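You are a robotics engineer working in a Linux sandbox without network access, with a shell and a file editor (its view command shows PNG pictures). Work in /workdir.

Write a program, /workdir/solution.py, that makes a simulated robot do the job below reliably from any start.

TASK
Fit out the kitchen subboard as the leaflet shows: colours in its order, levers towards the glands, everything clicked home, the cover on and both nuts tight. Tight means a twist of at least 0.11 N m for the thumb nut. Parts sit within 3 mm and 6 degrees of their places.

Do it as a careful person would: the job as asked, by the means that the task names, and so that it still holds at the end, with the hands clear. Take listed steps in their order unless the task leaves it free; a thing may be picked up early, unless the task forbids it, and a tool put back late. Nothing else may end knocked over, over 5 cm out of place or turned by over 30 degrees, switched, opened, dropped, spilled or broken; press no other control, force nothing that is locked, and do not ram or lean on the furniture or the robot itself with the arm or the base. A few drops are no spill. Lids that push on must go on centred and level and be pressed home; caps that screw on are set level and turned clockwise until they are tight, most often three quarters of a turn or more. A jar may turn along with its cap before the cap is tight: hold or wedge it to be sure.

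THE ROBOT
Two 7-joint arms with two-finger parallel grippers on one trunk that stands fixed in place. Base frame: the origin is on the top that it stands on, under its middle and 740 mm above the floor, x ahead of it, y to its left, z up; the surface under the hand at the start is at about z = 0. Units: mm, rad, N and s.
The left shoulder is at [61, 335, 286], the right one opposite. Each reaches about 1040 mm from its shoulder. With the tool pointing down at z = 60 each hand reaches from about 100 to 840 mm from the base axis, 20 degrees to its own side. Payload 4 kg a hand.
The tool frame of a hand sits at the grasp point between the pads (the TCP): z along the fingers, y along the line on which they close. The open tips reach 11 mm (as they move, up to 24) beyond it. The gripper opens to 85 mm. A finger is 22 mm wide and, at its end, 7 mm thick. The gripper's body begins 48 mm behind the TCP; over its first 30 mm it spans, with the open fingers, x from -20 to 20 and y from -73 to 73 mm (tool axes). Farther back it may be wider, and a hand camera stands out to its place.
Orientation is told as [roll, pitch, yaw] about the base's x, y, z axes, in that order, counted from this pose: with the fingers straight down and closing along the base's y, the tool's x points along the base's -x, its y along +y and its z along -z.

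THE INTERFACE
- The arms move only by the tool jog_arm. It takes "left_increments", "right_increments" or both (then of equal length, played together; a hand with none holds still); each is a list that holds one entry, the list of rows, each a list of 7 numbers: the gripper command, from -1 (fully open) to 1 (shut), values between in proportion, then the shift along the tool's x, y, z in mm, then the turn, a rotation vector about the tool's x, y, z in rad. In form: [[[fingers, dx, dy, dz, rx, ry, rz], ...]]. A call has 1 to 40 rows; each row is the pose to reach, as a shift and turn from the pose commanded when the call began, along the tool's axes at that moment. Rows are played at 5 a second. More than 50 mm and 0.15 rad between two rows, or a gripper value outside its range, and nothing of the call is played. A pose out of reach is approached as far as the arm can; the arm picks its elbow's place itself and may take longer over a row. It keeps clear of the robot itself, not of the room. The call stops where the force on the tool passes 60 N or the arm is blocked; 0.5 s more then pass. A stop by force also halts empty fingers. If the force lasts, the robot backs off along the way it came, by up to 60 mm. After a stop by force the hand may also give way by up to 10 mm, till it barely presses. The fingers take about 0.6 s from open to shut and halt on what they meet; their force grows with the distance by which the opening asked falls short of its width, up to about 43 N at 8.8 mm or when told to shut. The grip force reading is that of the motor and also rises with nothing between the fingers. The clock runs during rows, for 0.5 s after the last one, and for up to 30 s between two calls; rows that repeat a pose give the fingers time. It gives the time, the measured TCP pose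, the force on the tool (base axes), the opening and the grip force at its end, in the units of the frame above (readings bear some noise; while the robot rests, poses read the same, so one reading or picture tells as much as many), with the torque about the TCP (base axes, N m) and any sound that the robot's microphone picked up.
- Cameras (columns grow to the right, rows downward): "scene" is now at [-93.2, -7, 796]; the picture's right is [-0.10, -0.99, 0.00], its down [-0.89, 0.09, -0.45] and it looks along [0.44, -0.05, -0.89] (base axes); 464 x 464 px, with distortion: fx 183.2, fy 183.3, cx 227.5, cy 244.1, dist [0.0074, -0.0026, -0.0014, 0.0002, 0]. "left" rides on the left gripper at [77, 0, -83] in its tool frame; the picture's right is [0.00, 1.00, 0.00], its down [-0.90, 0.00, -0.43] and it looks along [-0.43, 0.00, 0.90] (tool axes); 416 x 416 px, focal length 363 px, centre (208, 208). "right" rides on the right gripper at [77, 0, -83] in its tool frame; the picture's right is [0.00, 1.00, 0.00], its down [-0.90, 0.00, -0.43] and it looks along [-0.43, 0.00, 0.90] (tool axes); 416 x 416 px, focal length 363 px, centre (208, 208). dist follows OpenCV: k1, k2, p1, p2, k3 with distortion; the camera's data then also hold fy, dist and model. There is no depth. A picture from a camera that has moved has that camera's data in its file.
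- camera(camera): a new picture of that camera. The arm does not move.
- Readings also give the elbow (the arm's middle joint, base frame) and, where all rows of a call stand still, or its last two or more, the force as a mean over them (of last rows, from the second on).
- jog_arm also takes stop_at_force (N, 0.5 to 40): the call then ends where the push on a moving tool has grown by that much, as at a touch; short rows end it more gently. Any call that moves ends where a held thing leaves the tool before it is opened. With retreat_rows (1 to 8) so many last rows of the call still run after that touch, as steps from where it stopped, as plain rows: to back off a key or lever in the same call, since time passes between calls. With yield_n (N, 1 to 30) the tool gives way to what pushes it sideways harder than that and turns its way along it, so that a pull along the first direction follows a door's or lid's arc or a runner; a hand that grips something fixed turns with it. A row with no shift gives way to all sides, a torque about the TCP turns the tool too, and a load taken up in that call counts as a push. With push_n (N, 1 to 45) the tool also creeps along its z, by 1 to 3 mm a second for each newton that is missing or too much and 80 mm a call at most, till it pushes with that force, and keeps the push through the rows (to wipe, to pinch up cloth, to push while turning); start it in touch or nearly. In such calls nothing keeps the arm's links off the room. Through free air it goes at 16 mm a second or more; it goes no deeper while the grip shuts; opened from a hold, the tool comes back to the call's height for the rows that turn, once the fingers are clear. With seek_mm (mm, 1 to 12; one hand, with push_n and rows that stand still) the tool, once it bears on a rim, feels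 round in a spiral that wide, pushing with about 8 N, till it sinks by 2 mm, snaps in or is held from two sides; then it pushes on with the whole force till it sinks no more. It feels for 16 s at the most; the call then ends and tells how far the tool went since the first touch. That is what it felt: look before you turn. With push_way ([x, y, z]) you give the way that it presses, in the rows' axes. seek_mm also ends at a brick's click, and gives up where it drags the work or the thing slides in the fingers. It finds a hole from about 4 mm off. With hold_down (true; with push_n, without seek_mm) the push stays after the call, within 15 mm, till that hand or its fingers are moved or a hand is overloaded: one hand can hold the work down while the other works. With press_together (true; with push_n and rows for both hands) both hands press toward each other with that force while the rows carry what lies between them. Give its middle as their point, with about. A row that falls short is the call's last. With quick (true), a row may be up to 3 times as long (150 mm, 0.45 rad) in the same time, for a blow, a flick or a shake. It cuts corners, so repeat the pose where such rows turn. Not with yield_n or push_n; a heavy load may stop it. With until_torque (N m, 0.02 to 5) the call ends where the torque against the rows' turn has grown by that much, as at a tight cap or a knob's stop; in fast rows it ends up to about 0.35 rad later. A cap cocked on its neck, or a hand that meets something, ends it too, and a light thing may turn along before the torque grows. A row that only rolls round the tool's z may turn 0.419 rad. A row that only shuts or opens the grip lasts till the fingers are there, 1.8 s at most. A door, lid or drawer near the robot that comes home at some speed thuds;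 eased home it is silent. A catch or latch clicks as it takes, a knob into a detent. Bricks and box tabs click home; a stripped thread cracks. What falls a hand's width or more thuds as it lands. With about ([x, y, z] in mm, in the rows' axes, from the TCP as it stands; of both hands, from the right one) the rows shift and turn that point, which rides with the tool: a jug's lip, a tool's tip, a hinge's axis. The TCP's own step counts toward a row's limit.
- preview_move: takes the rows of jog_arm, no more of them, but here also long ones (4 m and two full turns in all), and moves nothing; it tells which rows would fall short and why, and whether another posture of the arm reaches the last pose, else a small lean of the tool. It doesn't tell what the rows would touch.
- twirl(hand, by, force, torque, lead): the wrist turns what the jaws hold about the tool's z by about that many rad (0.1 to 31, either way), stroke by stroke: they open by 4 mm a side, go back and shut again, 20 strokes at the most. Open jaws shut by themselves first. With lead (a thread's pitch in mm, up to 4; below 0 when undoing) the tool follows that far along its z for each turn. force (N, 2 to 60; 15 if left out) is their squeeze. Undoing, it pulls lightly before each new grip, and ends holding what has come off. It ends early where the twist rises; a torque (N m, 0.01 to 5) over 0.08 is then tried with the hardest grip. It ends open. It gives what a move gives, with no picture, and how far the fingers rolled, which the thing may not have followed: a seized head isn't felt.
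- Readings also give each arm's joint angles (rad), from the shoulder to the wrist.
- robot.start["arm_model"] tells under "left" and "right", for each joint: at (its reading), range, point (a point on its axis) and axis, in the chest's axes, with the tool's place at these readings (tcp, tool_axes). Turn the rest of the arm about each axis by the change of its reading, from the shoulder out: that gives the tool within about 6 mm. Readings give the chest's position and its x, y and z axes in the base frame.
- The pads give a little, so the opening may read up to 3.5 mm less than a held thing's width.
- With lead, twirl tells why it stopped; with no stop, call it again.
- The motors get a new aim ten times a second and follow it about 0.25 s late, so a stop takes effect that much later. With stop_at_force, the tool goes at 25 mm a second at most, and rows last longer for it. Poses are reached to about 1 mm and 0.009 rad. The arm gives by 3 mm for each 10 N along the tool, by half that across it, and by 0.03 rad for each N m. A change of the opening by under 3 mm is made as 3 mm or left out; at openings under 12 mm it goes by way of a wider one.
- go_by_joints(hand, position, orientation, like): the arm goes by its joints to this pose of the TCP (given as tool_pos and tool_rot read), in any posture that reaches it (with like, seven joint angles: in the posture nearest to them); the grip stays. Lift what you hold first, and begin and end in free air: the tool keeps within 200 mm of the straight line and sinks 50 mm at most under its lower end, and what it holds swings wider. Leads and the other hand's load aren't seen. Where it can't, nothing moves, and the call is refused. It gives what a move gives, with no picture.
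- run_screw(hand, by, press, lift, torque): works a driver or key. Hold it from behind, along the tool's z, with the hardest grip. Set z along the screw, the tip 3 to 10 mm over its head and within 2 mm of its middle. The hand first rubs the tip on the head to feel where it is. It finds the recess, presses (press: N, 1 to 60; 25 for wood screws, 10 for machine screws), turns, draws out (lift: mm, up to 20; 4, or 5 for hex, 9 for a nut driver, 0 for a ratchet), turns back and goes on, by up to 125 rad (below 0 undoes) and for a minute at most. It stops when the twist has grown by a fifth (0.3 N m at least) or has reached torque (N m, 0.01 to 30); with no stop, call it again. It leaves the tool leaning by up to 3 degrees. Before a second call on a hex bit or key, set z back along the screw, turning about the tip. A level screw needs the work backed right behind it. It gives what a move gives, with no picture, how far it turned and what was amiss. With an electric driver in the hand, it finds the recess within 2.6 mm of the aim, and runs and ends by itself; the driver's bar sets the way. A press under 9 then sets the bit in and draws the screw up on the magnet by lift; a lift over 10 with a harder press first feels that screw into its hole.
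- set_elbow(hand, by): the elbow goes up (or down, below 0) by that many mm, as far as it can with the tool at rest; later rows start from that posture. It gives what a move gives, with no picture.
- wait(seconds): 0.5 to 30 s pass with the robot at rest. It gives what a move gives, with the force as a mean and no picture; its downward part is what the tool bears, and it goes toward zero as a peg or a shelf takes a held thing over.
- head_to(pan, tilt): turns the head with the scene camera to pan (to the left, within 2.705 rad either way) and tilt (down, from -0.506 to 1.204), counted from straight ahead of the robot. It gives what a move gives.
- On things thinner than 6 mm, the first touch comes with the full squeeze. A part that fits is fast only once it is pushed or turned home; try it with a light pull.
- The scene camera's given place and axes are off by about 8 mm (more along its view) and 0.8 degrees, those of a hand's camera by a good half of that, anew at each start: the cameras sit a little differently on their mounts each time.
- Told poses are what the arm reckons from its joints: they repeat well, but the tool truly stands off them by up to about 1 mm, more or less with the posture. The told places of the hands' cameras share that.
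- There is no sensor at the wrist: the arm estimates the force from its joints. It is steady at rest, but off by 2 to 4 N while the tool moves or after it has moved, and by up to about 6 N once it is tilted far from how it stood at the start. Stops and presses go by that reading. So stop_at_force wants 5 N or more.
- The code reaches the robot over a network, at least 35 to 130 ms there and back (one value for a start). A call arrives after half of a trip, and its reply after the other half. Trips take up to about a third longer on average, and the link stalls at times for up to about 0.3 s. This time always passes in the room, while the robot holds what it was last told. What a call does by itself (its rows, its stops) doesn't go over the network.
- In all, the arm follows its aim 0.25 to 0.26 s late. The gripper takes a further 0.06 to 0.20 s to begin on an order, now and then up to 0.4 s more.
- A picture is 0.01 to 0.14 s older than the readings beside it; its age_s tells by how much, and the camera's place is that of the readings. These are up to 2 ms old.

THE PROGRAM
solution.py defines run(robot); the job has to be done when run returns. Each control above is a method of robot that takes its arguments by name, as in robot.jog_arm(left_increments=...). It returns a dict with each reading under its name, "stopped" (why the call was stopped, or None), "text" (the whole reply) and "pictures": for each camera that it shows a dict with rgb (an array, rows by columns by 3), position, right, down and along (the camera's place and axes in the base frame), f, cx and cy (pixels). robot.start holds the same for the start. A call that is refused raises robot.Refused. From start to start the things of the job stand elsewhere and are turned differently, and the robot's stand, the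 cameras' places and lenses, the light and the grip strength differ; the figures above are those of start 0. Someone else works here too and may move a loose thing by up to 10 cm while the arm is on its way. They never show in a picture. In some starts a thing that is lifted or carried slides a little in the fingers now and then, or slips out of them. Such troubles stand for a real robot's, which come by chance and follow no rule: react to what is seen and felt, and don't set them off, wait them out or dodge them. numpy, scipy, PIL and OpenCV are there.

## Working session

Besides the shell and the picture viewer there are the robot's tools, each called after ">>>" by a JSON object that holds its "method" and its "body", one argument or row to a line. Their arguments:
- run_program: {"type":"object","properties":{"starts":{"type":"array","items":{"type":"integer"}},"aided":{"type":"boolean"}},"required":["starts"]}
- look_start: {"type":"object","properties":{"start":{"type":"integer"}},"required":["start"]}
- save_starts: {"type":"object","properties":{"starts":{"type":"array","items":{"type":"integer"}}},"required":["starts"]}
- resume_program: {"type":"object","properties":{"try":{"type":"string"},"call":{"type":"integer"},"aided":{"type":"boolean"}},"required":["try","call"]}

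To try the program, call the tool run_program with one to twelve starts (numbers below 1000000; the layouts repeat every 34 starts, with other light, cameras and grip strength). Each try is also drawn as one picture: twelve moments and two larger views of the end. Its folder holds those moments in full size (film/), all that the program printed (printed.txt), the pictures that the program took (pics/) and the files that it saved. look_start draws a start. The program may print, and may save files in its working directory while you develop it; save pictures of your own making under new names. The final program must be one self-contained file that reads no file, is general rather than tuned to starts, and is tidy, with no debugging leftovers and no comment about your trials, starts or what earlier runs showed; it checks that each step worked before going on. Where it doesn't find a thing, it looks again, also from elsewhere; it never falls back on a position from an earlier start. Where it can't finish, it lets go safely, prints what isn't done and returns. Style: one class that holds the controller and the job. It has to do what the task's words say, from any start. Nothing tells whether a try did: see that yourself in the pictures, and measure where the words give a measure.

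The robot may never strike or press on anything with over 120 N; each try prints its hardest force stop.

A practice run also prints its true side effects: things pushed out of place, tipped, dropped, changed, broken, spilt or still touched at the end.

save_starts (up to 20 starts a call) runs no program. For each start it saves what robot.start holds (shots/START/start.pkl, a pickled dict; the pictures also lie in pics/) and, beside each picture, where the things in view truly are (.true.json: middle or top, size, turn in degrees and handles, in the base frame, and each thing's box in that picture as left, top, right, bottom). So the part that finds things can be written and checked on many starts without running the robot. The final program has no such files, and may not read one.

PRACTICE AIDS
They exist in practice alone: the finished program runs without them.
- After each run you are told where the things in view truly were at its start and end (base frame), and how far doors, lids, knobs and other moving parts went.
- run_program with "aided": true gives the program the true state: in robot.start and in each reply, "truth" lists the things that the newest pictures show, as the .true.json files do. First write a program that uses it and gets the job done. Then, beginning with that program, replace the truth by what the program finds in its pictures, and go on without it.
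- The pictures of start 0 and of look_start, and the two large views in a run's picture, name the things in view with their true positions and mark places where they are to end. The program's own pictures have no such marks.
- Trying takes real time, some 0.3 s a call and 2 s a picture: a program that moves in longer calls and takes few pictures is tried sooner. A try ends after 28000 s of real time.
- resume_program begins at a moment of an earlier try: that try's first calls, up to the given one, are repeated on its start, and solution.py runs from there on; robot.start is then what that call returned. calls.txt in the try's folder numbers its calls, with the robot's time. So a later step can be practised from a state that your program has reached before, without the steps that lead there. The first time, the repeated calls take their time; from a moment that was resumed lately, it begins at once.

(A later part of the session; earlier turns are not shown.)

```bash
cd /workdir; sed -n 480,910p dev/src/50_job.py
```

```text
        """
        inward = (self.enclosure.pose[:3, 3] - place) * (1, 1, 0)
        middle = place * (1, 1, 0) + inward * 70 / max(np.linalg.norm(inward), 140) + 45 * Z
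        views, guesses = list(self.look_round(middle, self.loose, 5, (280, 350))), []
        for count in range(len(views)):
            self.take_stock(views[:count + 1])
        self.loose = [thing for thing in self.loose if not is_refuted(views, thing, self.body(self.others(thing)))]
        for step in sorted(self.missing(), key=lambda step: -step.shape.radius)[:3 * (len(views) > 2)]:
            for stray in strays_in(views, middle, step, joined([self.body(self.loose), TABLE_TOP])):
                if stray.inspected or all(math.dist(middle_of(stray), spot) > 20 for spot in self.empty_places):
                    (self.loose if stray.inspected else guesses).append(stray)
                    break
        return [stray for stray in guesses if stray.score > 0.12]

    def search(self):
        """Finds parts that have slipped or been moved: on the open table if they are there, else by hunting."""
        places, views, guesses = self.last_seen or [self.enclosure.pose[:3, 3]], [], []
        for turn, count in enumerate((3, 8, 8, 12, 12)):
            self.explore(count, views, places)
            for stray in guesses:
                if name_of(stray) in map(name_of, self.missing()):
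                    stray.inspected = True
                    self.loose.append(stray)
            if not self.missing():
                break
            guesses = self.hunt(places[-1 - turn % len(places)] + self.random.normal(0, 25 * turn, 3))
        self.last_seen = []

    def measure(self, arm):
        """Finds how a hand holds its load; after the first time, by how it looked then. Returns the view."""
        view, held = self.picture(arm), arm.held
        fingers = placed(view.tool, hand_model(round(held.width)).fingers)
        world, frame = joined([grown(fingers, 0.7), self.body(self.loose)]), view.tool @ held.pose
        close = Record(**vars(view) | {"robot": NO_ROBOT})
        if held.looks:
            frame = found_in_fingers(close, held.looks, frame, world)
        else:
            frame = fitted([close], held.shape, frame, (1.5, 1, 0.6), HELD_FAST, world, view.tool[:3, [2, 0, 1]])
            held.looks = photographed(close, held.shape, frame, world)
        held.pose = inverse(view.tool) @ frame
        return view

    def enclosure_in(self, view, things):
        """The enclosure's pose as a close view shows it, which cancels the arm's own small errors."""
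        bodies = [placed(thing.pose, thing.shape.body) for thing in self.seated + things]
        world = grown(joined(bodies), 1.5)
        return fitted([view], ENCLOSURE, self.enclosure.pose, (1.5, 1, 0.6), NEARLY_KNOWN, world)

    # ---- planning

    def efforts(self, arm, frames, grasps, tilt_cost):
        """The cost of each grasp of a thing at each of some poses, which all have the same side up."""
        tilts = tilts_over_table(frames[0], grasps)
        usable = np.nonzero(np.isfinite(tilts))[0]
        result = np.full((len(frames), len(tilts)), np.inf)
        if len(usable):
            tools = (frames[:, None] @ grasps.poses[usable]).reshape(-1, 4, 4)
            ease = postures(arm.hand, tools)[1]
            costs = np.where(ease > 0, 8 * np.exp(-abs(ease) / 15), np.inf)
            for tool in arm.setbacks:
                costs += 20 * np.exp(-((tools - tool)[:, :3] ** 2 @ (10, 10, 10, 1e-4)).sum(1))
            result[:, usable] = costs.reshape(len(frames), -1) + tilt_cost * tilts[usable] ** 2
        return result

    def transfer(self, scene, model, thing, arms, grasps, goals, goal_costs, step=None):
        """The best move that takes a thing, or what is in hand already, to one of some poses."""
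        options = []
        for number, arm in enumerate(arms):
            taking = grasps.costs + (self.efforts(arm, thing.pose[None], grasps, 14)[0] if thing else 0)
            usable = np.nonzero(np.isfinite(taking))[0]
            putting = self.efforts(arm, goals, some_of(grasps, usable), 40 if step else 14)
            totals = taking[usable] + goal_costs[:, None] + putting + 2 * arm.parked
            goal, index = np.nonzero(np.isfinite(totals))
            options += zip(totals[goal, index].tolist(), [number] * len(goal), goal.tolist(), usable[index].tolist())

        @lru_cache(None)
        def way(number, goal, index):
            frame, seating = (thing.pose, None) if goal is None else (goals[goal], step)
            return access(arms[number].hand, scene, model, frame, grasps.poses[index], grasps.widths[index], seating)

        @lru_cache(None)
        def cramped(goal, index):
            frame = thing.pose if goal is None else goals[goal]
            return is_cramped(scene, frame @ grasps.poses[index], grasps.widths[index])

        moves = []
        for cost, number, goal, index in sorted(options):
            if len(moves) > 7 or moves and cost > moves[0].cost or way.cache_info().misses > 3000:
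                break
            if thing and cramped(None, index) or cramped(goal, index):
                continue
            take = way(number, None, index) if thing else None
            if (take or not thing) and (put := way(number, goal, index)):
                moves.append(Record(arm=arms[number], thing=thing, grasp=grasps.poses[index], take=take, put=put,
                                    width=grasps.widths[index], step=step, rough=False,
                                    cost=cost + put.cost + (take.cost if take else 0)))
                moves.sort(key=lambda move: move.cost)
        return moves[0] if moves else None

    def seating(self, step, thing, arms):
        """The best move that takes a thing straight to a step's seat."""
        grasps = GRASPS[step.shape.name]
        usable = tilts_over_table(step.seat, grasps) < (0.06 if step.shape is NUT else MOST_SEATING_TILT)
        if step.shape is NUT:
            usable &= np.linalg.norm(grasps.poses[:, :2, 3], axis=1) < 1.5
        seats = self.enclosure.pose @ step.seat @ np.array(step.shape.symmetries)
        scene = self.scene(self.others(thing) if thing else [])
        return self.transfer(scene, step.shape, thing, arms, some_of(grasps, usable), seats, np.zeros(len(seats)), step)

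    def open_spots(self, model, thing, scene):
        """Places on the table with room for a thing, and costs for those that are tight or awkward."""
        spots = moved(self.enclosure.pose, grid(np.arange(-500, 501, 40), np.arange(-340, 261, 40), [RELEASE_HEIGHT]))
        world = joined([scene.bare, self.tall_things()])
        room = np.min([gaps(world, spots + height * Z, 300) for height in (0, 25, 90)], 0) - model.radius
        spans = np.linalg.norm((spots[:, None] - list(SHOULDERS.values()))[..., :2], axis=2)
        costs = 20 * np.exp(-abs(room) / 25) + (((spans - 460) / 110) ** 2).sum(1) + np.maximum(240 - spots[:, 0], 0) / 6
        if thing:
            costs += 15 * np.exp(-(np.linalg.norm(spots - middle_of(thing), axis=1) / 100) ** 2)
        return spots[room > 8], costs[room > 8]

    def onward_grasps(self, step, rest):
        """By which arms and grasps a part goes on from a resting pose: to its seat, or upright."""
        if rest[2, 2] > 0.9:
            moves = [self.seating(step, None, [arm]) for arm in self.arms]
            return [(move.arm, only(move.grasp, move.width, move.cost)) for move in moves if move]
        grasps = GRASPS[step.shape.name]
        costs = grasps.costs + 14 * sum(tilts_over_table(frame, grasps) ** 2 for frame in (rest, pose(RELEASE_HEIGHT * Z)))
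        return [(arm, some_of(grasps, [costs.argmin()])) for arm in self.arms if np.isfinite(costs.min())]

    def staging(self, model, thing, arms, grasps, step=None, loose=None):
        """The best move that sets a thing down in the open: upright if it can, and handy for a step."""
        scene = self.scene(self.others(thing) if loose is None else loose)
        spots, spot_costs = self.open_spots(model, thing, scene)
        for up in model.ups if len(spots) else ():
            rests = [turned(Z, k * math.tau / 12) @ resting(model, up) for k in range(12)]
            frames = np.array([pose(spot) @ rest for spot in spots for rest in rests])
            lying, costs = pose(-RELEASE_HEIGHT * Z) @ frames, np.repeat(spot_costs, len(rests))
            onward = self.onward_grasps(step, rests[0]) if step else []
            options = [grasp.costs[0] + self.efforts(arm, lying, grasp, 14)[:, 0] for arm, grasp in onward]
            costs += np.min(options + [np.full(len(frames), 90)], 0)
            order = np.argsort(costs)
            handy = (k for k in order[:500] if not onward or any(
                np.isfinite(option[k]) and access(arm.hand, scene, model, lying[k], grasp.poses[0], grasp.widths[0])
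                for (arm, grasp), option in zip(onward, options)))
            turns = np.array(model.symmetries[::max(model.folds // 2, 1)])[:1 if up[2] else 2]
            for some in list(itertools.islice(handy, 80)), order[:1600:11]:
                goals = (frames[some, None] @ turns).reshape(-1, 4, 4)
                if len(goals) and (move := self.transfer(scene, model, thing, arms, grasps, goals,
                                                         np.repeat(costs[some], len(turns)))):
                    return move
        return None

    def dumping(self, model, frame, thing, arms, grasps):
        """The best move that lowers a thing to the open table just as it hangs, to lie as it will."""
        scene = self.scene(self.others(thing))
        spots, costs = self.open_spots(model, thing, scene)
        scene.bare = TRUNK
        free = (k for k in np.argsort(grasps.costs)
                if not (thing and is_cramped(scene, frame @ grasps.poses[k], grasps.widths[k] + 7.5)))
        grasps, best = some_of(grasps, list(itertools.islice(free, 400))), np.argsort(costs)[:10]
        rests = [pose(10 * Z, k * math.tau / 8 * Z) @ resting(model, frame[2, :3]) for k in range(8)]
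        goals = np.array([pose(spot) @ rest for spot in spots[best] for rest in rests])
        if len(goals) and (move := self.transfer(scene, model, thing, arms, grasps, goals, np.repeat(costs[best], 8))):
            move.rough = True
            return move
        return None

    def freeing(self, thing, step, depth=2):
        """A move that takes a thing into the open, or else one that takes away what hinders that."""
        model, grasps = thing.shape, GRASPS[thing.shape.name]
        if move := self.staging(model, thing, self.arms, grasps, step):
            return move
        if depth and (move := self.staging(model, thing, self.arms, grasps, loose=[])):
            for other in self.others(thing):
                if not access(move.arm.hand, self.scene([other]), model, thing.pose, move.grasp, move.width):
                    if clearing := self.freeing(other, None, depth - 1):
                        return clearing
        return None if model is COVER else self.dumping(model, thing.pose, thing, self.arms, rough_grasps(thing))

    def plan(self, step):
        """The next move for a step: to the seat if there is one, else one that prepares for that."""
        things = [thing for thing in self.loose if thing.stray]
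        if not things:
            things = self.candidates(step)[:sum(name_of(other) == name_of(step) for other in self.steps)]
            if moves := [move for thing in things if (move := self.seating(step, thing, self.arms))]:
                return min(moves, key=lambda move: move.cost)
        for thing in things:
            if move := self.freeing(thing, step if thing.shape is step.shape else None):
                return move
        self.forget(things[0])
        raise RuntimeError(f"no way to take hold of the {name_of(things[0])} was found")

    # ---- handling

    def approach(self, move):
        """Brings a hand over a thing and looks at it once more. Returns the thing and the access to it."""
        arm, known = move.arm, move.thing
        hover = outlook = move.take.empty[-1]
        if known.stray:
            self.travel(arm, hover)
            return known, move.take
        ray = middle_of(known) - (hover @ arm.mount)[:3, 3]
        if ray[2] > -0.7 * np.linalg.norm(ray) or ray @ (hover @ arm.mount)[:3, 2] < 0.92 * np.linalg.norm(ray):
            _, outlook = next(self.close_views(middle_of(known), self.others(known), [arm], 1), (arm, hover))
        self.set_opening(arm, WIDEST_OPENING)
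        self.travel(arm, outlook)
        self.take_stock([self.picture(arm)], known)
        matches = [(apart(thing.pose @ turn, known.pose), thing, thing.pose @ turn)
                   for thing in self.candidates(known) for turn in known.shape.symmetries]
        matches = [(angle, thing, frame) for (distance, angle), thing, frame in matches if distance < 20 and angle < 0.3]
        require(matches, f"the {name_of(known)} wasn't where it had been")
        _, thing, frame = min(matches, key=lambda match: match[0])
        take = access(arm.hand, self.scene(self.others(thing), 0.7), thing.shape, frame, move.grasp, move.width)
        require(take, f"the {name_of(thing)} couldn't be taken as planned")
        if outlook is not hover:
            self.travel(arm, take.empty[-1])
        return thing, take

    def pick(self, move):
        """Takes hold of a thing and lifts it."""
        arm, (thing, take) = move.arm, self.approach(move)
        self.set_opening(arm, take.opening)
        arm.exit = take.empty
        try:
            self.creep(arm, take.empty[::-1])
            error = inverse(take.tool) @ self.tool(arm.hand)
            self.set_opening(arm, 0)
            width = self.reading[arm.hand + "_gripper_width"]
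            require(width > 5 if move.rough else -4.5 < width - move.width < 2.5, f"the fingers missed the {name_of(thing)}")
        except RuntimeError:
            self.set_opening(arm, take.opening)
            self.forget(thing)
            self.empty_places.append(middle_of(thing))
            arm.setbacks.append(take.tool)
            raise
        grasp = move.grasp @ pose(error[:3, 3] * (1, 0, 1), turn_of(error) * Y)
        arm.held = Record(shape=thing.shape, tint=thing.tint, width=move.width, pose=inverse(grasp), looks=None,
                          rough=move.rough or thing.stray)
        self.loose, arm.exit = self.others(thing), take.loaded
        if not arm.held.rough:
            self.measure(arm)
        self.withdraw(arm)

    def release(self, arm, put):
        """Lets go of a thing and takes the hand away."""
        arm.held, arm.exit = None, put.empty
        self.set_opening(arm, put.opening)
        self.withdraw(arm)

    def lower(self, arm, frame, beyond):
        """Lowers a load towards a pose till it touches. Returns how far over that pose it then is."""
        self.follow(arm, [pose(-beyond * Z) @ frame @ inverse(arm.held.pose)], stop_at_force=7)
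        return self.height_over(arm, frame)

    def height_over(self, arm, frame):
        return (self.tool(arm.hand) @ arm.held.pose - frame)[2, 3]

    def put_down(self, move):
        """Sets what a hand holds down on the table. What it holds only roughly has to be looked for there."""
        arm, held, put, frame = move.arm, move.arm.held, move.put, move.put.frame
        self.travel(arm, put.loaded[-1])
        if not held.rough:
            self.measure(arm)
            scene, grasp = self.scene(self.loose, 1), inverse(held.pose)
            ways = (access(arm.hand, scene, held.shape, pose(lift * Z) @ frame, grasp, held.width) for lift in (0, 1.5, 3))
            require(put := next(filter(None, ways), None), f"the {name_of(held)} has slid in the fingers")
        arm.exit = put.loaded
        self.creep(arm, put.loaded[::-1])
        if self.lower(arm, frame, 25 if held.rough else 10) > 4 and not held.rough:
            arm.setbacks.append(put.tool)
            raise RuntimeError("something is in the way on the table")
        if held.rough:
            self.last_seen.append(frame[:3, 3])
        else:
            self.loose.append(as_lying(held, pose(-RELEASE_HEIGHT * Z) @ frame))
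        self.release(arm, put)

    def line_up(self, arm, step, frame):
        """Measures a load and the enclosure from where the hand is. Returns the access to the seat."""
        view, held = self.measure(arm), arm.held
        enclosure = self.enclosure_in(view, [Record(shape=held.shape, pose=view.tool @ held.pose)])
        put = access(arm.hand, self.scene(self.loose, 1), held.shape, frame, inverse(held.pose), held.width, step)
        require(put, f"the {name_of(held)} has slid in the fingers")
        return put, enclosure @ inverse(self.enclosure.pose) @ frame

    def enter(self, move, offset):
        """Lines a load up just over its seat, some way off it, and takes it home. Returns the access if it went."""
        arm, step = move.arm, move.step
        put, seat = self.line_up(arm, step, move.put.frame)
        shift = self.enclosure.pose[:3, :3] @ (min(step.aside, 0.4) + offset[0], offset[1], step.entry)
        arm.exit = [pose(step.entry * Z) @ put.tool] + put.loaded[1:]
        self.settle(arm, pose(shift) @ seat)
        self.clicks = 0
        if self.lower(arm, pose(shift * (1, 1, 0)) @ seat, 2) > step.early + 1.5:
            self.press(arm, 14, 2)
        if self.height_over(arm, seat) < step.early + 1.5 or self.clicks:
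            if step.shape is NUT:
                return put
            self.press(arm, step.force, 4)
            if self.clicks if step.force == CLICK_FORCE else self.height_over(arm, seat) < 1.5:
                return put
        self.follow(arm, [pose((step.entry - self.height_over(arm, seat)) * Z) @ arm.aim])
        return None

    def insert(self, move):
        """Takes what a hand holds to its seat and home."""
        arm, step, held = move.arm, move.step, move.arm.held
        self.travel(arm, move.put.loaded[-1])
        put, seat = self.line_up(arm, step, move.put.frame)
        arm.exit = put.loaded[1:]
        entry = pose(step.aside * self.enclosure.pose[:3, 0] + step.entry * Z) @ seat @ inverse(held.pose)
        self.creep(arm, [pose((arm.aim - entry)[2, 3] * Z) @ entry, entry])
        tries = (self.enter(move, offset) for offset in ((0, 0), (0, 0), (1.2, 0), (-1.2, 0), (0, 1), (0, -1)))
        put = next(filter(None, tries), None)
        held.rough = not put
        require(put, f"the {name_of(step)} didn't go in")
        done = step.shape is not NUT or self.tighten(arm)
        self.release(arm, put)
        part = Record(shape=step.shape, tint=step.tint, pose=move.put.frame, step=step)
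        self.set_opening(arm, WIDEST_OPENING)
        if not (done and self.verified(part, [self.picture(arm)])):
            self.last_seen.append(middle_of(part))
            raise RuntimeError(f"the {name_of(step)} isn't in its place")
        self.seated.append(part)
        self.steps.pop(0)

    def verified(self, part, views):
        """Whether some views, or else closer ones from other sides, show a part in its seat."""
        things = [self.enclosure] + [thing for thing in self.seated + self.loose if thing is not part]
        world = joined([placed(thing.pose, thing.shape.body) for thing in things])
        for view in itertools.chain(views, self.look_round(middle_of(part), self.loose, 4)):
            prepare(view, self.enclosure.pose)
            if sits_right([view], part, world):
                return True
        return False

    def tighten(self, arm):
        """Turns a nut that sits on its stud down. Returns whether a further try found it tight."""
        arm.held = None
        for _ in range(9):
            reply = self.call("twirl", hand=arm.hand, by=31, force=15, torque=NUT_TORQUE, lead=1.0)
            arm.aim, arm.opening = self.tool(arm.hand), self.reading[arm.hand + "_gripper_width"]
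            if reply["stopped"] and reply["fingers rolled"] < 1:
                return True
        return False

    def let_go(self, arm):
        """Lowers a load till it touches whatever is under it, and lets go."""
        start, opening = arm.aim, arm.held.width + 8
        self.last_seen.append(start[:3, 3])
        arm.held = None
        self.follow(arm, [pose(-start[2, 3] * Z) @ start], stop_at_force=7)
        self.set_opening(arm, opening)
        self.follow(arm, [start])

    def recover(self):
        """Gets the hands back up and empty after an attempt has failed."""
        for arm in self.arms:
            for _ in range(4):
                try:
                    self.withdraw(arm)
                    if held := arm.held:
                        grasp = only(inverse(held.pose), held.width)
                        step = self.steps[0] if self.steps[0].shape is held.shape else None
                        move = (self.staging(held.shape, None, [arm], grasp, step)
                                or self.dumping(held.shape, arm.aim @ held.pose, None, [arm], grasp))
                        require(move, "no room to set a part down was found")
                        held.rough |= move.rough
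                        self.put_down(move)
                except RuntimeError as trouble:
                    self.note(trouble)
            if arm.held:
                self.let_go(arm)

    # ---- the job

    def recheck_glands(self):
        """Takes up again the steps of glands that have come out of their notches, which don't click."""
        glands = [part for part in self.seated if part.shape is GLAND]
        views = list(self.look_round(np.mean([middle_of(part) for part in glands], 0), self.loose, 1))
        for part in glands:
            if not self.verified(part, views):
                self.seated = [other for other in self.seated if other is not part]
                self.steps.insert(0, part.step)
                self.last_seen.append(middle_of(part))

    def attempt(self, step):
        """Makes one move for a step."""
        move = self.plan(step)
        self.pick(move)
        if move.step:
            self.insert(move)
        else:
            self.put_down(move)

    def fit(self, step):
        """Works at a step till it is done."""
        for _ in range(14):
            if self.last_seen or any(other is step for other in self.missing()):
                self.search()
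            require(self.candidates(step), f"no {name_of(step)} was found")
            try:
                self.attempt(step)
            except RuntimeError as trouble:
                self.note(trouble)
                self.recover()
            if not self.steps or self.steps[0] is not step:
                return
        raise RuntimeError(f"the {name_of(step)} couldn't be fitted")

    def note(self, trouble):
        print(f"Trying again: {trouble}.")

    def run(self):
        try:
            self.survey()
            while self.steps:
                if self.steps[0].shape is COVER:
                    self.recheck_glands()
                self.fit(self.steps[0])
            for arm in self.arms:
                self.park(arm)
        except RuntimeError as trouble:
            print(f"Stopped: {trouble}. Not done: {', '.join(map(name_of, self.steps))}.")


def run(robot):
    Fitter(robot).run()
```

```bash
cd /workdir; cat dev/src/00_head.py dev/src/10_shapes.py
```

```text
"""Fits out the kitchen subboard: bars, glands, rail modules, end bracket, cover and nuts.

The head camera finds the enclosure and the leaflet. Each hand camera is calibrated on the
enclosure and then finds the parts by matching their shapes. Every part is looked at closely,
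stood up or moved to an open spot if need be, measured in the fingers, fitted by touch and checked.

Lengths are in mm and poses are 4 x 4 matrices, in the base frame unless said otherwise. The
enclosure's own frame has x along the rail, y from the glands to the bar holders, and z up.
"""
import itertools
import math
from functools import lru_cache
from types import SimpleNamespace as Record

import cv2
import numpy as np
from scipy.ndimage import maximum_filter1d
from scipy.sparse.csgraph import dijkstra
from scipy.spatial.transform import Rotation

# ------------------------------------------------------------------------------------- geometry

X, Y, Z = np.eye(3)
TOOL_DOWN = np.diag([-1.0, 1.0, -1.0, 1.0])
MOST_PLANES = 14


def pose(position=(0, 0, 0), turn=(0, 0, 0)):
    """A pose from a position and a rotation vector."""
    result = np.eye(4)
    result[:3, :3] = cv2.Rodrigues(np.asarray(turn, float))[0]
    result[:3, 3] = position
    return result


def turned(axis, angle):
    return pose(turn=axis * angle)


def inverse(frame):
    result = np.eye(4)
    result[:3, :3] = frame[:3, :3].T
    result[:3, 3] = -frame[:3, 3] @ frame[:3, :3]
    return result


def moved(frame, points):
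    return np.asarray(points) @ frame[:3, :3].T + frame[:3, 3]


def turn_of(frame):
    return Rotation.from_matrix(frame[:3, :3]).as_rotvec()


def apart(first, second):
    """The distance and the angle between two poses."""
    cosine = (np.sum(first[:3, :3] * second[:3, :3]) - 1) / 2
    return math.dist(first[:3, 3], second[:3, 3]), math.acos(min(1.0, max(-1.0, cosine)))


def wrapped(angle):
    return (angle + math.pi) % math.tau - math.pi


def between(start, end, step, angle_step=0.14):
    """Poses on the straight way from one pose to another, without the first."""
    distance, angle = apart(start, end)
    count = max(1, math.ceil(max(distance / step, angle / angle_step)))
    shift, turn = (end - start)[:3, 3], turn_of(inverse(start) @ end)
    return [pose(share * shift) @ start @ pose(turn=share * turn) for share in np.arange(1, count + 1) / count]


def grid(*axes):
    return np.stack(np.meshgrid(*axes, indexing="ij"), -1).reshape(-1, len(axes))


def prism(outline, span, paint, axis=2):
    """A solid: the convex hull of an outline, drawn out along an axis."""
    ring = cv2.convexHull(np.float32(outline))[:, 0].astype(float)
    order = ([2, 0, 1], [0, 2, 1], [0, 1, 2])[axis]
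    low, high = (np.c_[ring, np.full(len(ring), end)][:, order] for end in sorted(span))
    middle, along = (low + high).mean(0) / 2, np.eye(3)[axis]
    normals = np.vstack([-along, along, np.cross(np.roll(low, -1, 0) - low, along)])
    anchors = np.vstack([low[0], high[0], low])
    normals *= np.sign(((anchors - middle) * normals).sum(1))[:, None]
    normals /= np.linalg.norm(normals, axis=1)[:, None]
    bevels = np.delete(np.vstack([np.eye(3), -np.eye(3)]), (axis, axis + 3), 0)
    planes = np.vstack([np.c_[normals, (normals * anchors).sum(1)], np.c_[bevels, (low @ bevels.T).max(0)]])
    edges = np.stack([np.vstack([low, high, low]),
                      np.vstack([np.roll(low, -1, 0), np.roll(high, -1, 0), high])], 1)
    return Record(planes=planes, corners=np.vstack([low, high]), edges=edges, paint=paint)


def block(x, y, z, paint):
    """A solid box. Each side is a pair of limits, or a number for a span around zero."""
    x, y, z = (side if isinstance(side, tuple) else (-side, side) for side in (x, y, z))
    return prism(list(itertools.product(x, y)), z, paint)


def chamfered(solid, insets):
    """A box that tapers from its underside down to z = 0, by some insets in x and y."""
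    ring = solid.corners[:4]
    foot = (ring - np.sign(ring - ring.mean(0)) * (*insets, 0)) * (1, 1, 0)
    normals = np.cross(np.roll(foot, -1, 0) - foot, ring - foot)
    normals *= -np.sign(normals[:, 2:]) / np.linalg.norm(normals, axis=1)[:, None]
    edges = np.stack([np.vstack([foot, foot]), np.vstack([np.roll(foot, -1, 0), ring])], 1)
    return Record(planes=np.vstack([(0, 0, -1, 0), solid.planes[1:], np.c_[normals, (normals * foot).sum(1)]]),
                  corners=np.vstack([foot, solid.corners]), edges=np.vstack([edges, solid.edges]), paint=solid.paint)


def column(x, y, radius, z, paint):
    angles = np.arange(12) * math.tau / 12
    return prism(np.c_[x + radius * np.cos(angles), y + radius * np.sin(angles)], z, paint)


def body_of(solids):
    """Solids stacked into arrays for casting rays."""
    centres = np.array([solid.corners.mean(0) for solid in solids])
    return Record(
        planes=np.array([np.resize(solid.planes, (MOST_PLANES, 4)) for solid in solids]),
        paints=np.array([solid.paint for solid in solids]), centres=centres,
        radii=np.array([np.linalg.norm(solid.corners - centre, axis=1).max()
                        for solid, centre in zip(solids, centres)]))


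def placed(frame, body):
    normals = body.planes[..., :3] @ frame[:3, :3].T
    planes = np.dstack([normals, body.planes[..., 3] + normals @ frame[:3, 3]])
    return Record(planes=planes, paints=body.paints, centres=moved(frame, body.centres),
                  radii=body.radii)


def grown(body, margin):
    return Record(planes=body.planes + (0, 0, 0, margin), paints=body.paints, centres=body.centres,
                  radii=body.radii + 2 * margin)


def joined(bodies):
    return Record(**{name: np.concatenate([getattr(body, name) for body in bodies])
                     for name in ("planes", "paints", "centres", "radii")})


def beam(start, end, radius):
    """A round bar between two points, as a body."""
    way = np.subtract(end, start)
    length = np.linalg.norm(way)
    axis = np.cross(Z, way) + 1e-9 * X
    frame = pose(start, axis / np.linalg.norm(axis) * math.acos(way[2] / length))
    return placed(frame, body_of([column(0, 0, radius, (0, length), OTHER)]))


def cast(body, origins, rays, margin=0.0):
    """Where unit rays first meet a body grown by a margin: distance, paint and face normal."""
    origins, rays = np.broadcast_arrays(origins, rays)
    ahead = rays @ body.centres.T - (rays * origins).sum(1)[:, None]
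    squared = (body.centres ** 2).sum(1) - 2 * origins @ body.centres.T
    squared += (origins ** 2).sum(1)[:, None] - ahead ** 2
    ray, solid = np.nonzero(squared < (body.radii + 2 * margin + 0.1) ** 2)
    planes = body.planes[solid]
    slope = np.einsum("nkj,nj->nk", planes[..., :3], rays[ray])
    slope[abs(slope) < 1e-9] = 1e-9
    steps = (planes[..., 3] + margin - np.einsum("nkj,nj->nk", planes[..., :3], origins[ray])) / slope
    entries = np.where(slope < 0, steps, -np.inf)
    entry, leave = entries.max(1), np.where(slope > 0, steps, np.inf).min(1)
    hits = np.nonzero((entry < leave) & (leave > 0))[0]
    hits = hits[np.argsort(-entry[hits])]
    distance, paint = np.full(len(rays), 1e6), np.full(len(rays), TABLE)
    normal = np.zeros((len(rays), 3))
    distance[ray[hits]] = np.maximum(entry[hits], 0)
    paint[ray[hits]] = body.paints[solid[hits]]
    normal[ray[hits]] = planes[hits, entries[hits].argmax(1), :3]
    return distance, paint, normal


def gaps(body, points, reach=30.0):
    """How far each point is from a body, up to reach; below zero inside it."""
    squared = (points ** 2).sum(1)[:, None] - 2 * points @ body.centres.T + (body.centres ** 2).sum(1)
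    point, solid = np.nonzero(squared < (body.radii + reach) ** 2)
    planes = body.planes[solid]
    beyond = np.einsum("nkj,nj->nk", planes[..., :3], points[point]) - planes[..., 3]
    result = np.full(len(points), float(reach))
    np.minimum.at(result, point, beyond.max(1))
    return result


def heights(body, points, margin):
    """How high a body grown by a margin reaches over or under each point; 0 on the bare table."""
    return np.maximum(2000 - cast(body, points * (1, 1, 0) + 2000 * Z, -Z, margin)[0], 0)


def along_edges(solids, spacing):
    """Points spread along the edges of solids, and the edges' directions there."""
    edges = np.vstack([solid.edges for solid in solids])
    ways = edges[:, 1] - edges[:, 0]
    lengths = np.linalg.norm(ways, axis=1)
    counts = np.round(lengths / spacing + 0.25).astype(int)
    index = np.repeat(np.arange(len(edges)), counts)
    shares = np.concatenate([(np.arange(count) + 0.5) / max(count, 1) for count in counts])
    return edges[index, 0] + ways[index] * shares[:, None], ways[index] / lengths[index, None]


def outline_points(solids, spacing):
    return np.vstack([along_edges(solids, spacing)[0]] + [solid.corners for solid in solids])


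# ---------------------------------------------------------------------------------------- shapes

TABLE, WHITE, GREY, DARK, BRASS, RED, GREEN, BLUE, YELLOW, ORANGE, TINT, OTHER, STEEL = range(13)
COLOUR_NAMES = {None: "", DARK: "black ", RED: "red ", GREEN: "green ", BLUE: "blue ",
                YELLOW: "yellow ", ORANGE: "orange "}
SIDES = (-1, 1)
TABLE_X, TABLE_Y = (-700, 700), (-400, 480)
NOTCHES, HOLDERS, STUDS = (-63, -21, 21, 63), {BLUE: -42, GREEN: 42}, ((-116, -64), (116, 64))
CLICK_FORCE = 45


def shape(name, solids, spacing, grips=(), ups=(Z,), tints=(None,), folds=1):
    """A thing's model, with its origin under its middle.

    grips: the face pairs that may be pinched, as (axis, limits in x, y and z).
    ups: its axes that may point up when it lies on the table.
    tints: the colours that its TINT solids come in. folds: its symmetry about z.
    """
    corners = np.vstack([solid.corners for solid in solids])
    low, high = corners.min(0), corners.max(0)
    return Record(name=name, body=body_of(solids), edges=along_edges(solids, spacing),
                  outline=outline_points(solids, 3 * spacing), low=low, high=high,
                  middle=(low + high) / 2, radius=np.linalg.norm(high - low) / 2, tints=tints,
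                  grips=[(axis, np.array(limits, float)) for axis, *limits in grips], folds=folds,
                  ups=ups, spacing=spacing, photographed=False,
                  symmetries=[turned(Z, math.tau * k / folds) for k in range(folds)])


def rail_feet(half, outer, paint):
    outline = ((17.8, 5), (17.8, 1.5), (19.3, 0), (outer - 1.5, 0), (outer, 1.5), (outer, 5))
    return [prism([(side * y, z) for y, z in outline], (-half, half), paint, 0) for side in SIDES]


def module_shape(name, half, lever, label, tints):
    width = (-half, half)
    solids = [block(half, 42.5, (5, 49), WHITE), block(half, 22.3, (48, 68), WHITE),
              block(lever, (-17, -7.5), (68, 76), TINT), block(half - 1.2, label, (67, 68.1), TINT),
              block(half - 1.2, (-18, 1), (67, 68.1), DARK)] + rail_feet(half, 42.5, WHITE)
    grips = [(1, width, (-22.3, 22.3), (49, 68)), (0, width, (-22.3, 22.3), (20, 68)),
             (0, width, (-42.5, 42.5), (5, 49))]
    grips += [(2, width, ends, (0, 49)) for ends in ((-42.5, -23), (23, 42.5))]
    return shape(name, solids, 2, grips, (Z, X, -X, Y, -Y), tints)


def enclosure_shape():
    solids = [block(140, 90, (0, 4), GREY), block(140, (87, 90), (0, 30), GREY),
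              block(140, (-90, -87), (0, 10), GREY), block(131.5, 12.5, (0, 5), OTHER),
              block((-118, -108.5), 22, (8.5, 40), GREY), block(108, (-57, -45), (0, 4.2), WHITE)]
    cuts = [-140] + [x + side * 11.3 for x in NOTCHES for side in SIDES] + [140]
    solids += [block(span, (-90, -87), (0, 30), GREY) for span in zip(cuts[::2], cuts[1::2])]
    for side in SIDES:
        solids += [block((side * 137, side * 140), 90, (0, 30), GREY),
                   block(131.5, (side * 12.5, side * 17.5), (10.5, 11.5), OTHER)]
        solids += [block((side * 140, side * 157), (y - 12, y + 12), (0, 4), GREY) for y in (-60, 60)]
    for colour, x in HOLDERS.items():
        solids += [block((x - 31.6, x + 31.6), (51.4, 72.6), (0, 18), GREY),
                   block((x - 20, x + 20), (58, 66), (17, 18.1), colour)]
        for side in SIDES:
            solids.append(block((x + side * 28.5, x + side * 31.6), (51.4, 72.6), (0, 22), GREY))
            solids += [block((x + side * 12, x + side * 31.6), y, (0, 22), GREY)
                       for y in ((51.4, 54.5), (69.5, 72.6))]
    for x, y in STUDS:
        solids += [column(x, y, 8.1, (0, 57), GREY), column(x, y, 2.8, (57, 71.5), OTHER)]
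    return shape("enclosure", solids, 4)


def cover_shape():
    solids = []
    for side in SIDES:
        solids += [block(140, (side * 23.3, side * 90), (29.5, 32.5), WHITE),
                   block((side * 109, side * 140), 90, (29.5, 32.5), WHITE),
                   block(140, (side * 87, side * 90), (0, 32.5), WHITE),
                   block((side * 137, side * 140), 90, (0, 32.5), WHITE),
                   block(29, (side * 47.2, side * 57.2), (32.5, 46), WHITE),
                   column(side * 116, side * 64, 3.9, (31, 32.6), OTHER)]
    ribs = [(1, (-29, 29), ends, (32.5, 46)) for ends in ((-57.2, -47.2), (47.2, 57.2))]
    return shape("cover", solids, 5, ribs, folds=2)


def gland_shape():
    solids = [chamfered(block(10.7, 2.9, (2.5, 20), DARK), (1.9, 0.1))]
    solids += [chamfered(block(14, (side * 1.85, side * 5.5), (2.5, 20), DARK), (0.5, 0.9)) for side in SIDES]
    grips = [(axis, (-14, 14), (-5.5, 5.5), (0, 20)) for axis in (1, 0, 2)]
    return shape("gland", solids, 1.5, grips, (Z, Y, X), folds=2)


ENCLOSURE, COVER, GLAND = enclosure_shape(), cover_shape(), gland_shape()
BREAKER = module_shape("breaker", 8.75, 5.8, (10.5, 21), (GREEN, BLUE, ORANGE, YELLOW))
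MODULE = module_shape("module", 17.75, 15, (13.8, 20.8), (RED, DARK))
BAR = shape("bar", [chamfered(block(28, 7, (1.5, 13), TINT), (0.9, 0.8)), block(26, 4, (13, 21), BRASS)]
            + [column(x, 0, 3.9, (20, 21.1), STEEL) for x in range(-20, 21, 10)], 2,
            [(axis, (-28, 28), (-7, 7), (0, 13)) for axis in (1, 0)]
            + [(2, (-26, 26), (-4, 4), (0, 21))], (Z, Y, -Z), (BLUE, GREEN), folds=2)
BRACKET = shape("end bracket", [block(5, 26, (5, 34), GREY)] + rail_feet(5, 26, GREY), 2,
                [(axis, (-5, 5), (-26, 26), (0, 34)) for axis in (1, 0, 2)], (Z, X, Y, -Z), folds=2)
NUT = shape("thumb nut", [column(0, 0, 12.9, (5, 16), DARK), column(0, 0, 7, (0, 5), DARK),
                          column(0, 0, 3.2, (15, 16.1), OTHER)], 1.5,
            [(1, (-6, 6), (-12.5, 12.5), (5, 16)), (2, (-7, 7), (-7, 7), (0, 16))], (Z, -Z, X), folds=12)
LEAFLET = shape("leaflet", [prism([(0, 0), (4, 0), (153, 263), (149, 265)], (-210, 210), WHITE, 0),
                            block(210, (0, 193), (0, 3), WHITE)]
                + [prism([(6, 3), (180, 3), (130, 220)], (x - 1, x + 1), WHITE, 0) for x in (-145, 145)], 10)
KINDS = (COVER, MODULE, BREAKER, BAR, BRACKET, NUT, GLAND)
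WALLS = body_of([block((-800, -750), 1500, (-100, 1500), OTHER), block(1500, (480, 530), (-100, 1500), OTHER)])
TABLE_TOP = body_of([block(1500, 1500, (-200, 0), TABLE)])


def leaflet_steps():
    """The parts in the leaflet's order, each with its seat in the enclosure's frame.

    entry: how far over its seat a part is still clear. aside: how far to the right it comes down.
    early: how far over its seat it may first bear when it is in line. force: what takes it home.
    """
    def step(model, tint, place, entry, early, force, aside=0.0):
        return Record(shape=model, tint=tint, seat=pose(place), entry=entry, early=early, force=force, aside=aside)

    steps = [step(BAR, tint, (x, 62, 18), 7, 1.5, CLICK_FORCE) for tint, x in HOLDERS.items()]
    steps += [step(GLAND, None, (x, -88.5, 10), 23, 2, 25) for x in NOTCHES]
    row = [(MODULE, RED, 36), (MODULE, DARK, 36)]
    row += [(BREAKER, tint, 18) for tint in (GREEN, GREEN, BLUE, BLUE, BLUE, ORANGE, YELLOW, YELLOW)]
    left = -108
    for model, tint, width in row + [(BRACKET, None, 10.5)]:
        steps.append(step(model, tint, (left + width / 2, 0, 6.5), 8, 2, CLICK_FORCE, aside=3))
        left += width
    steps.append(step(COVER, None, (0, 0, 30), 19, 1, 20))
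    return steps + [step(NUT, None, (x, y, 62.5), 12, 5.5, 5) for x, y in STUDS]
```

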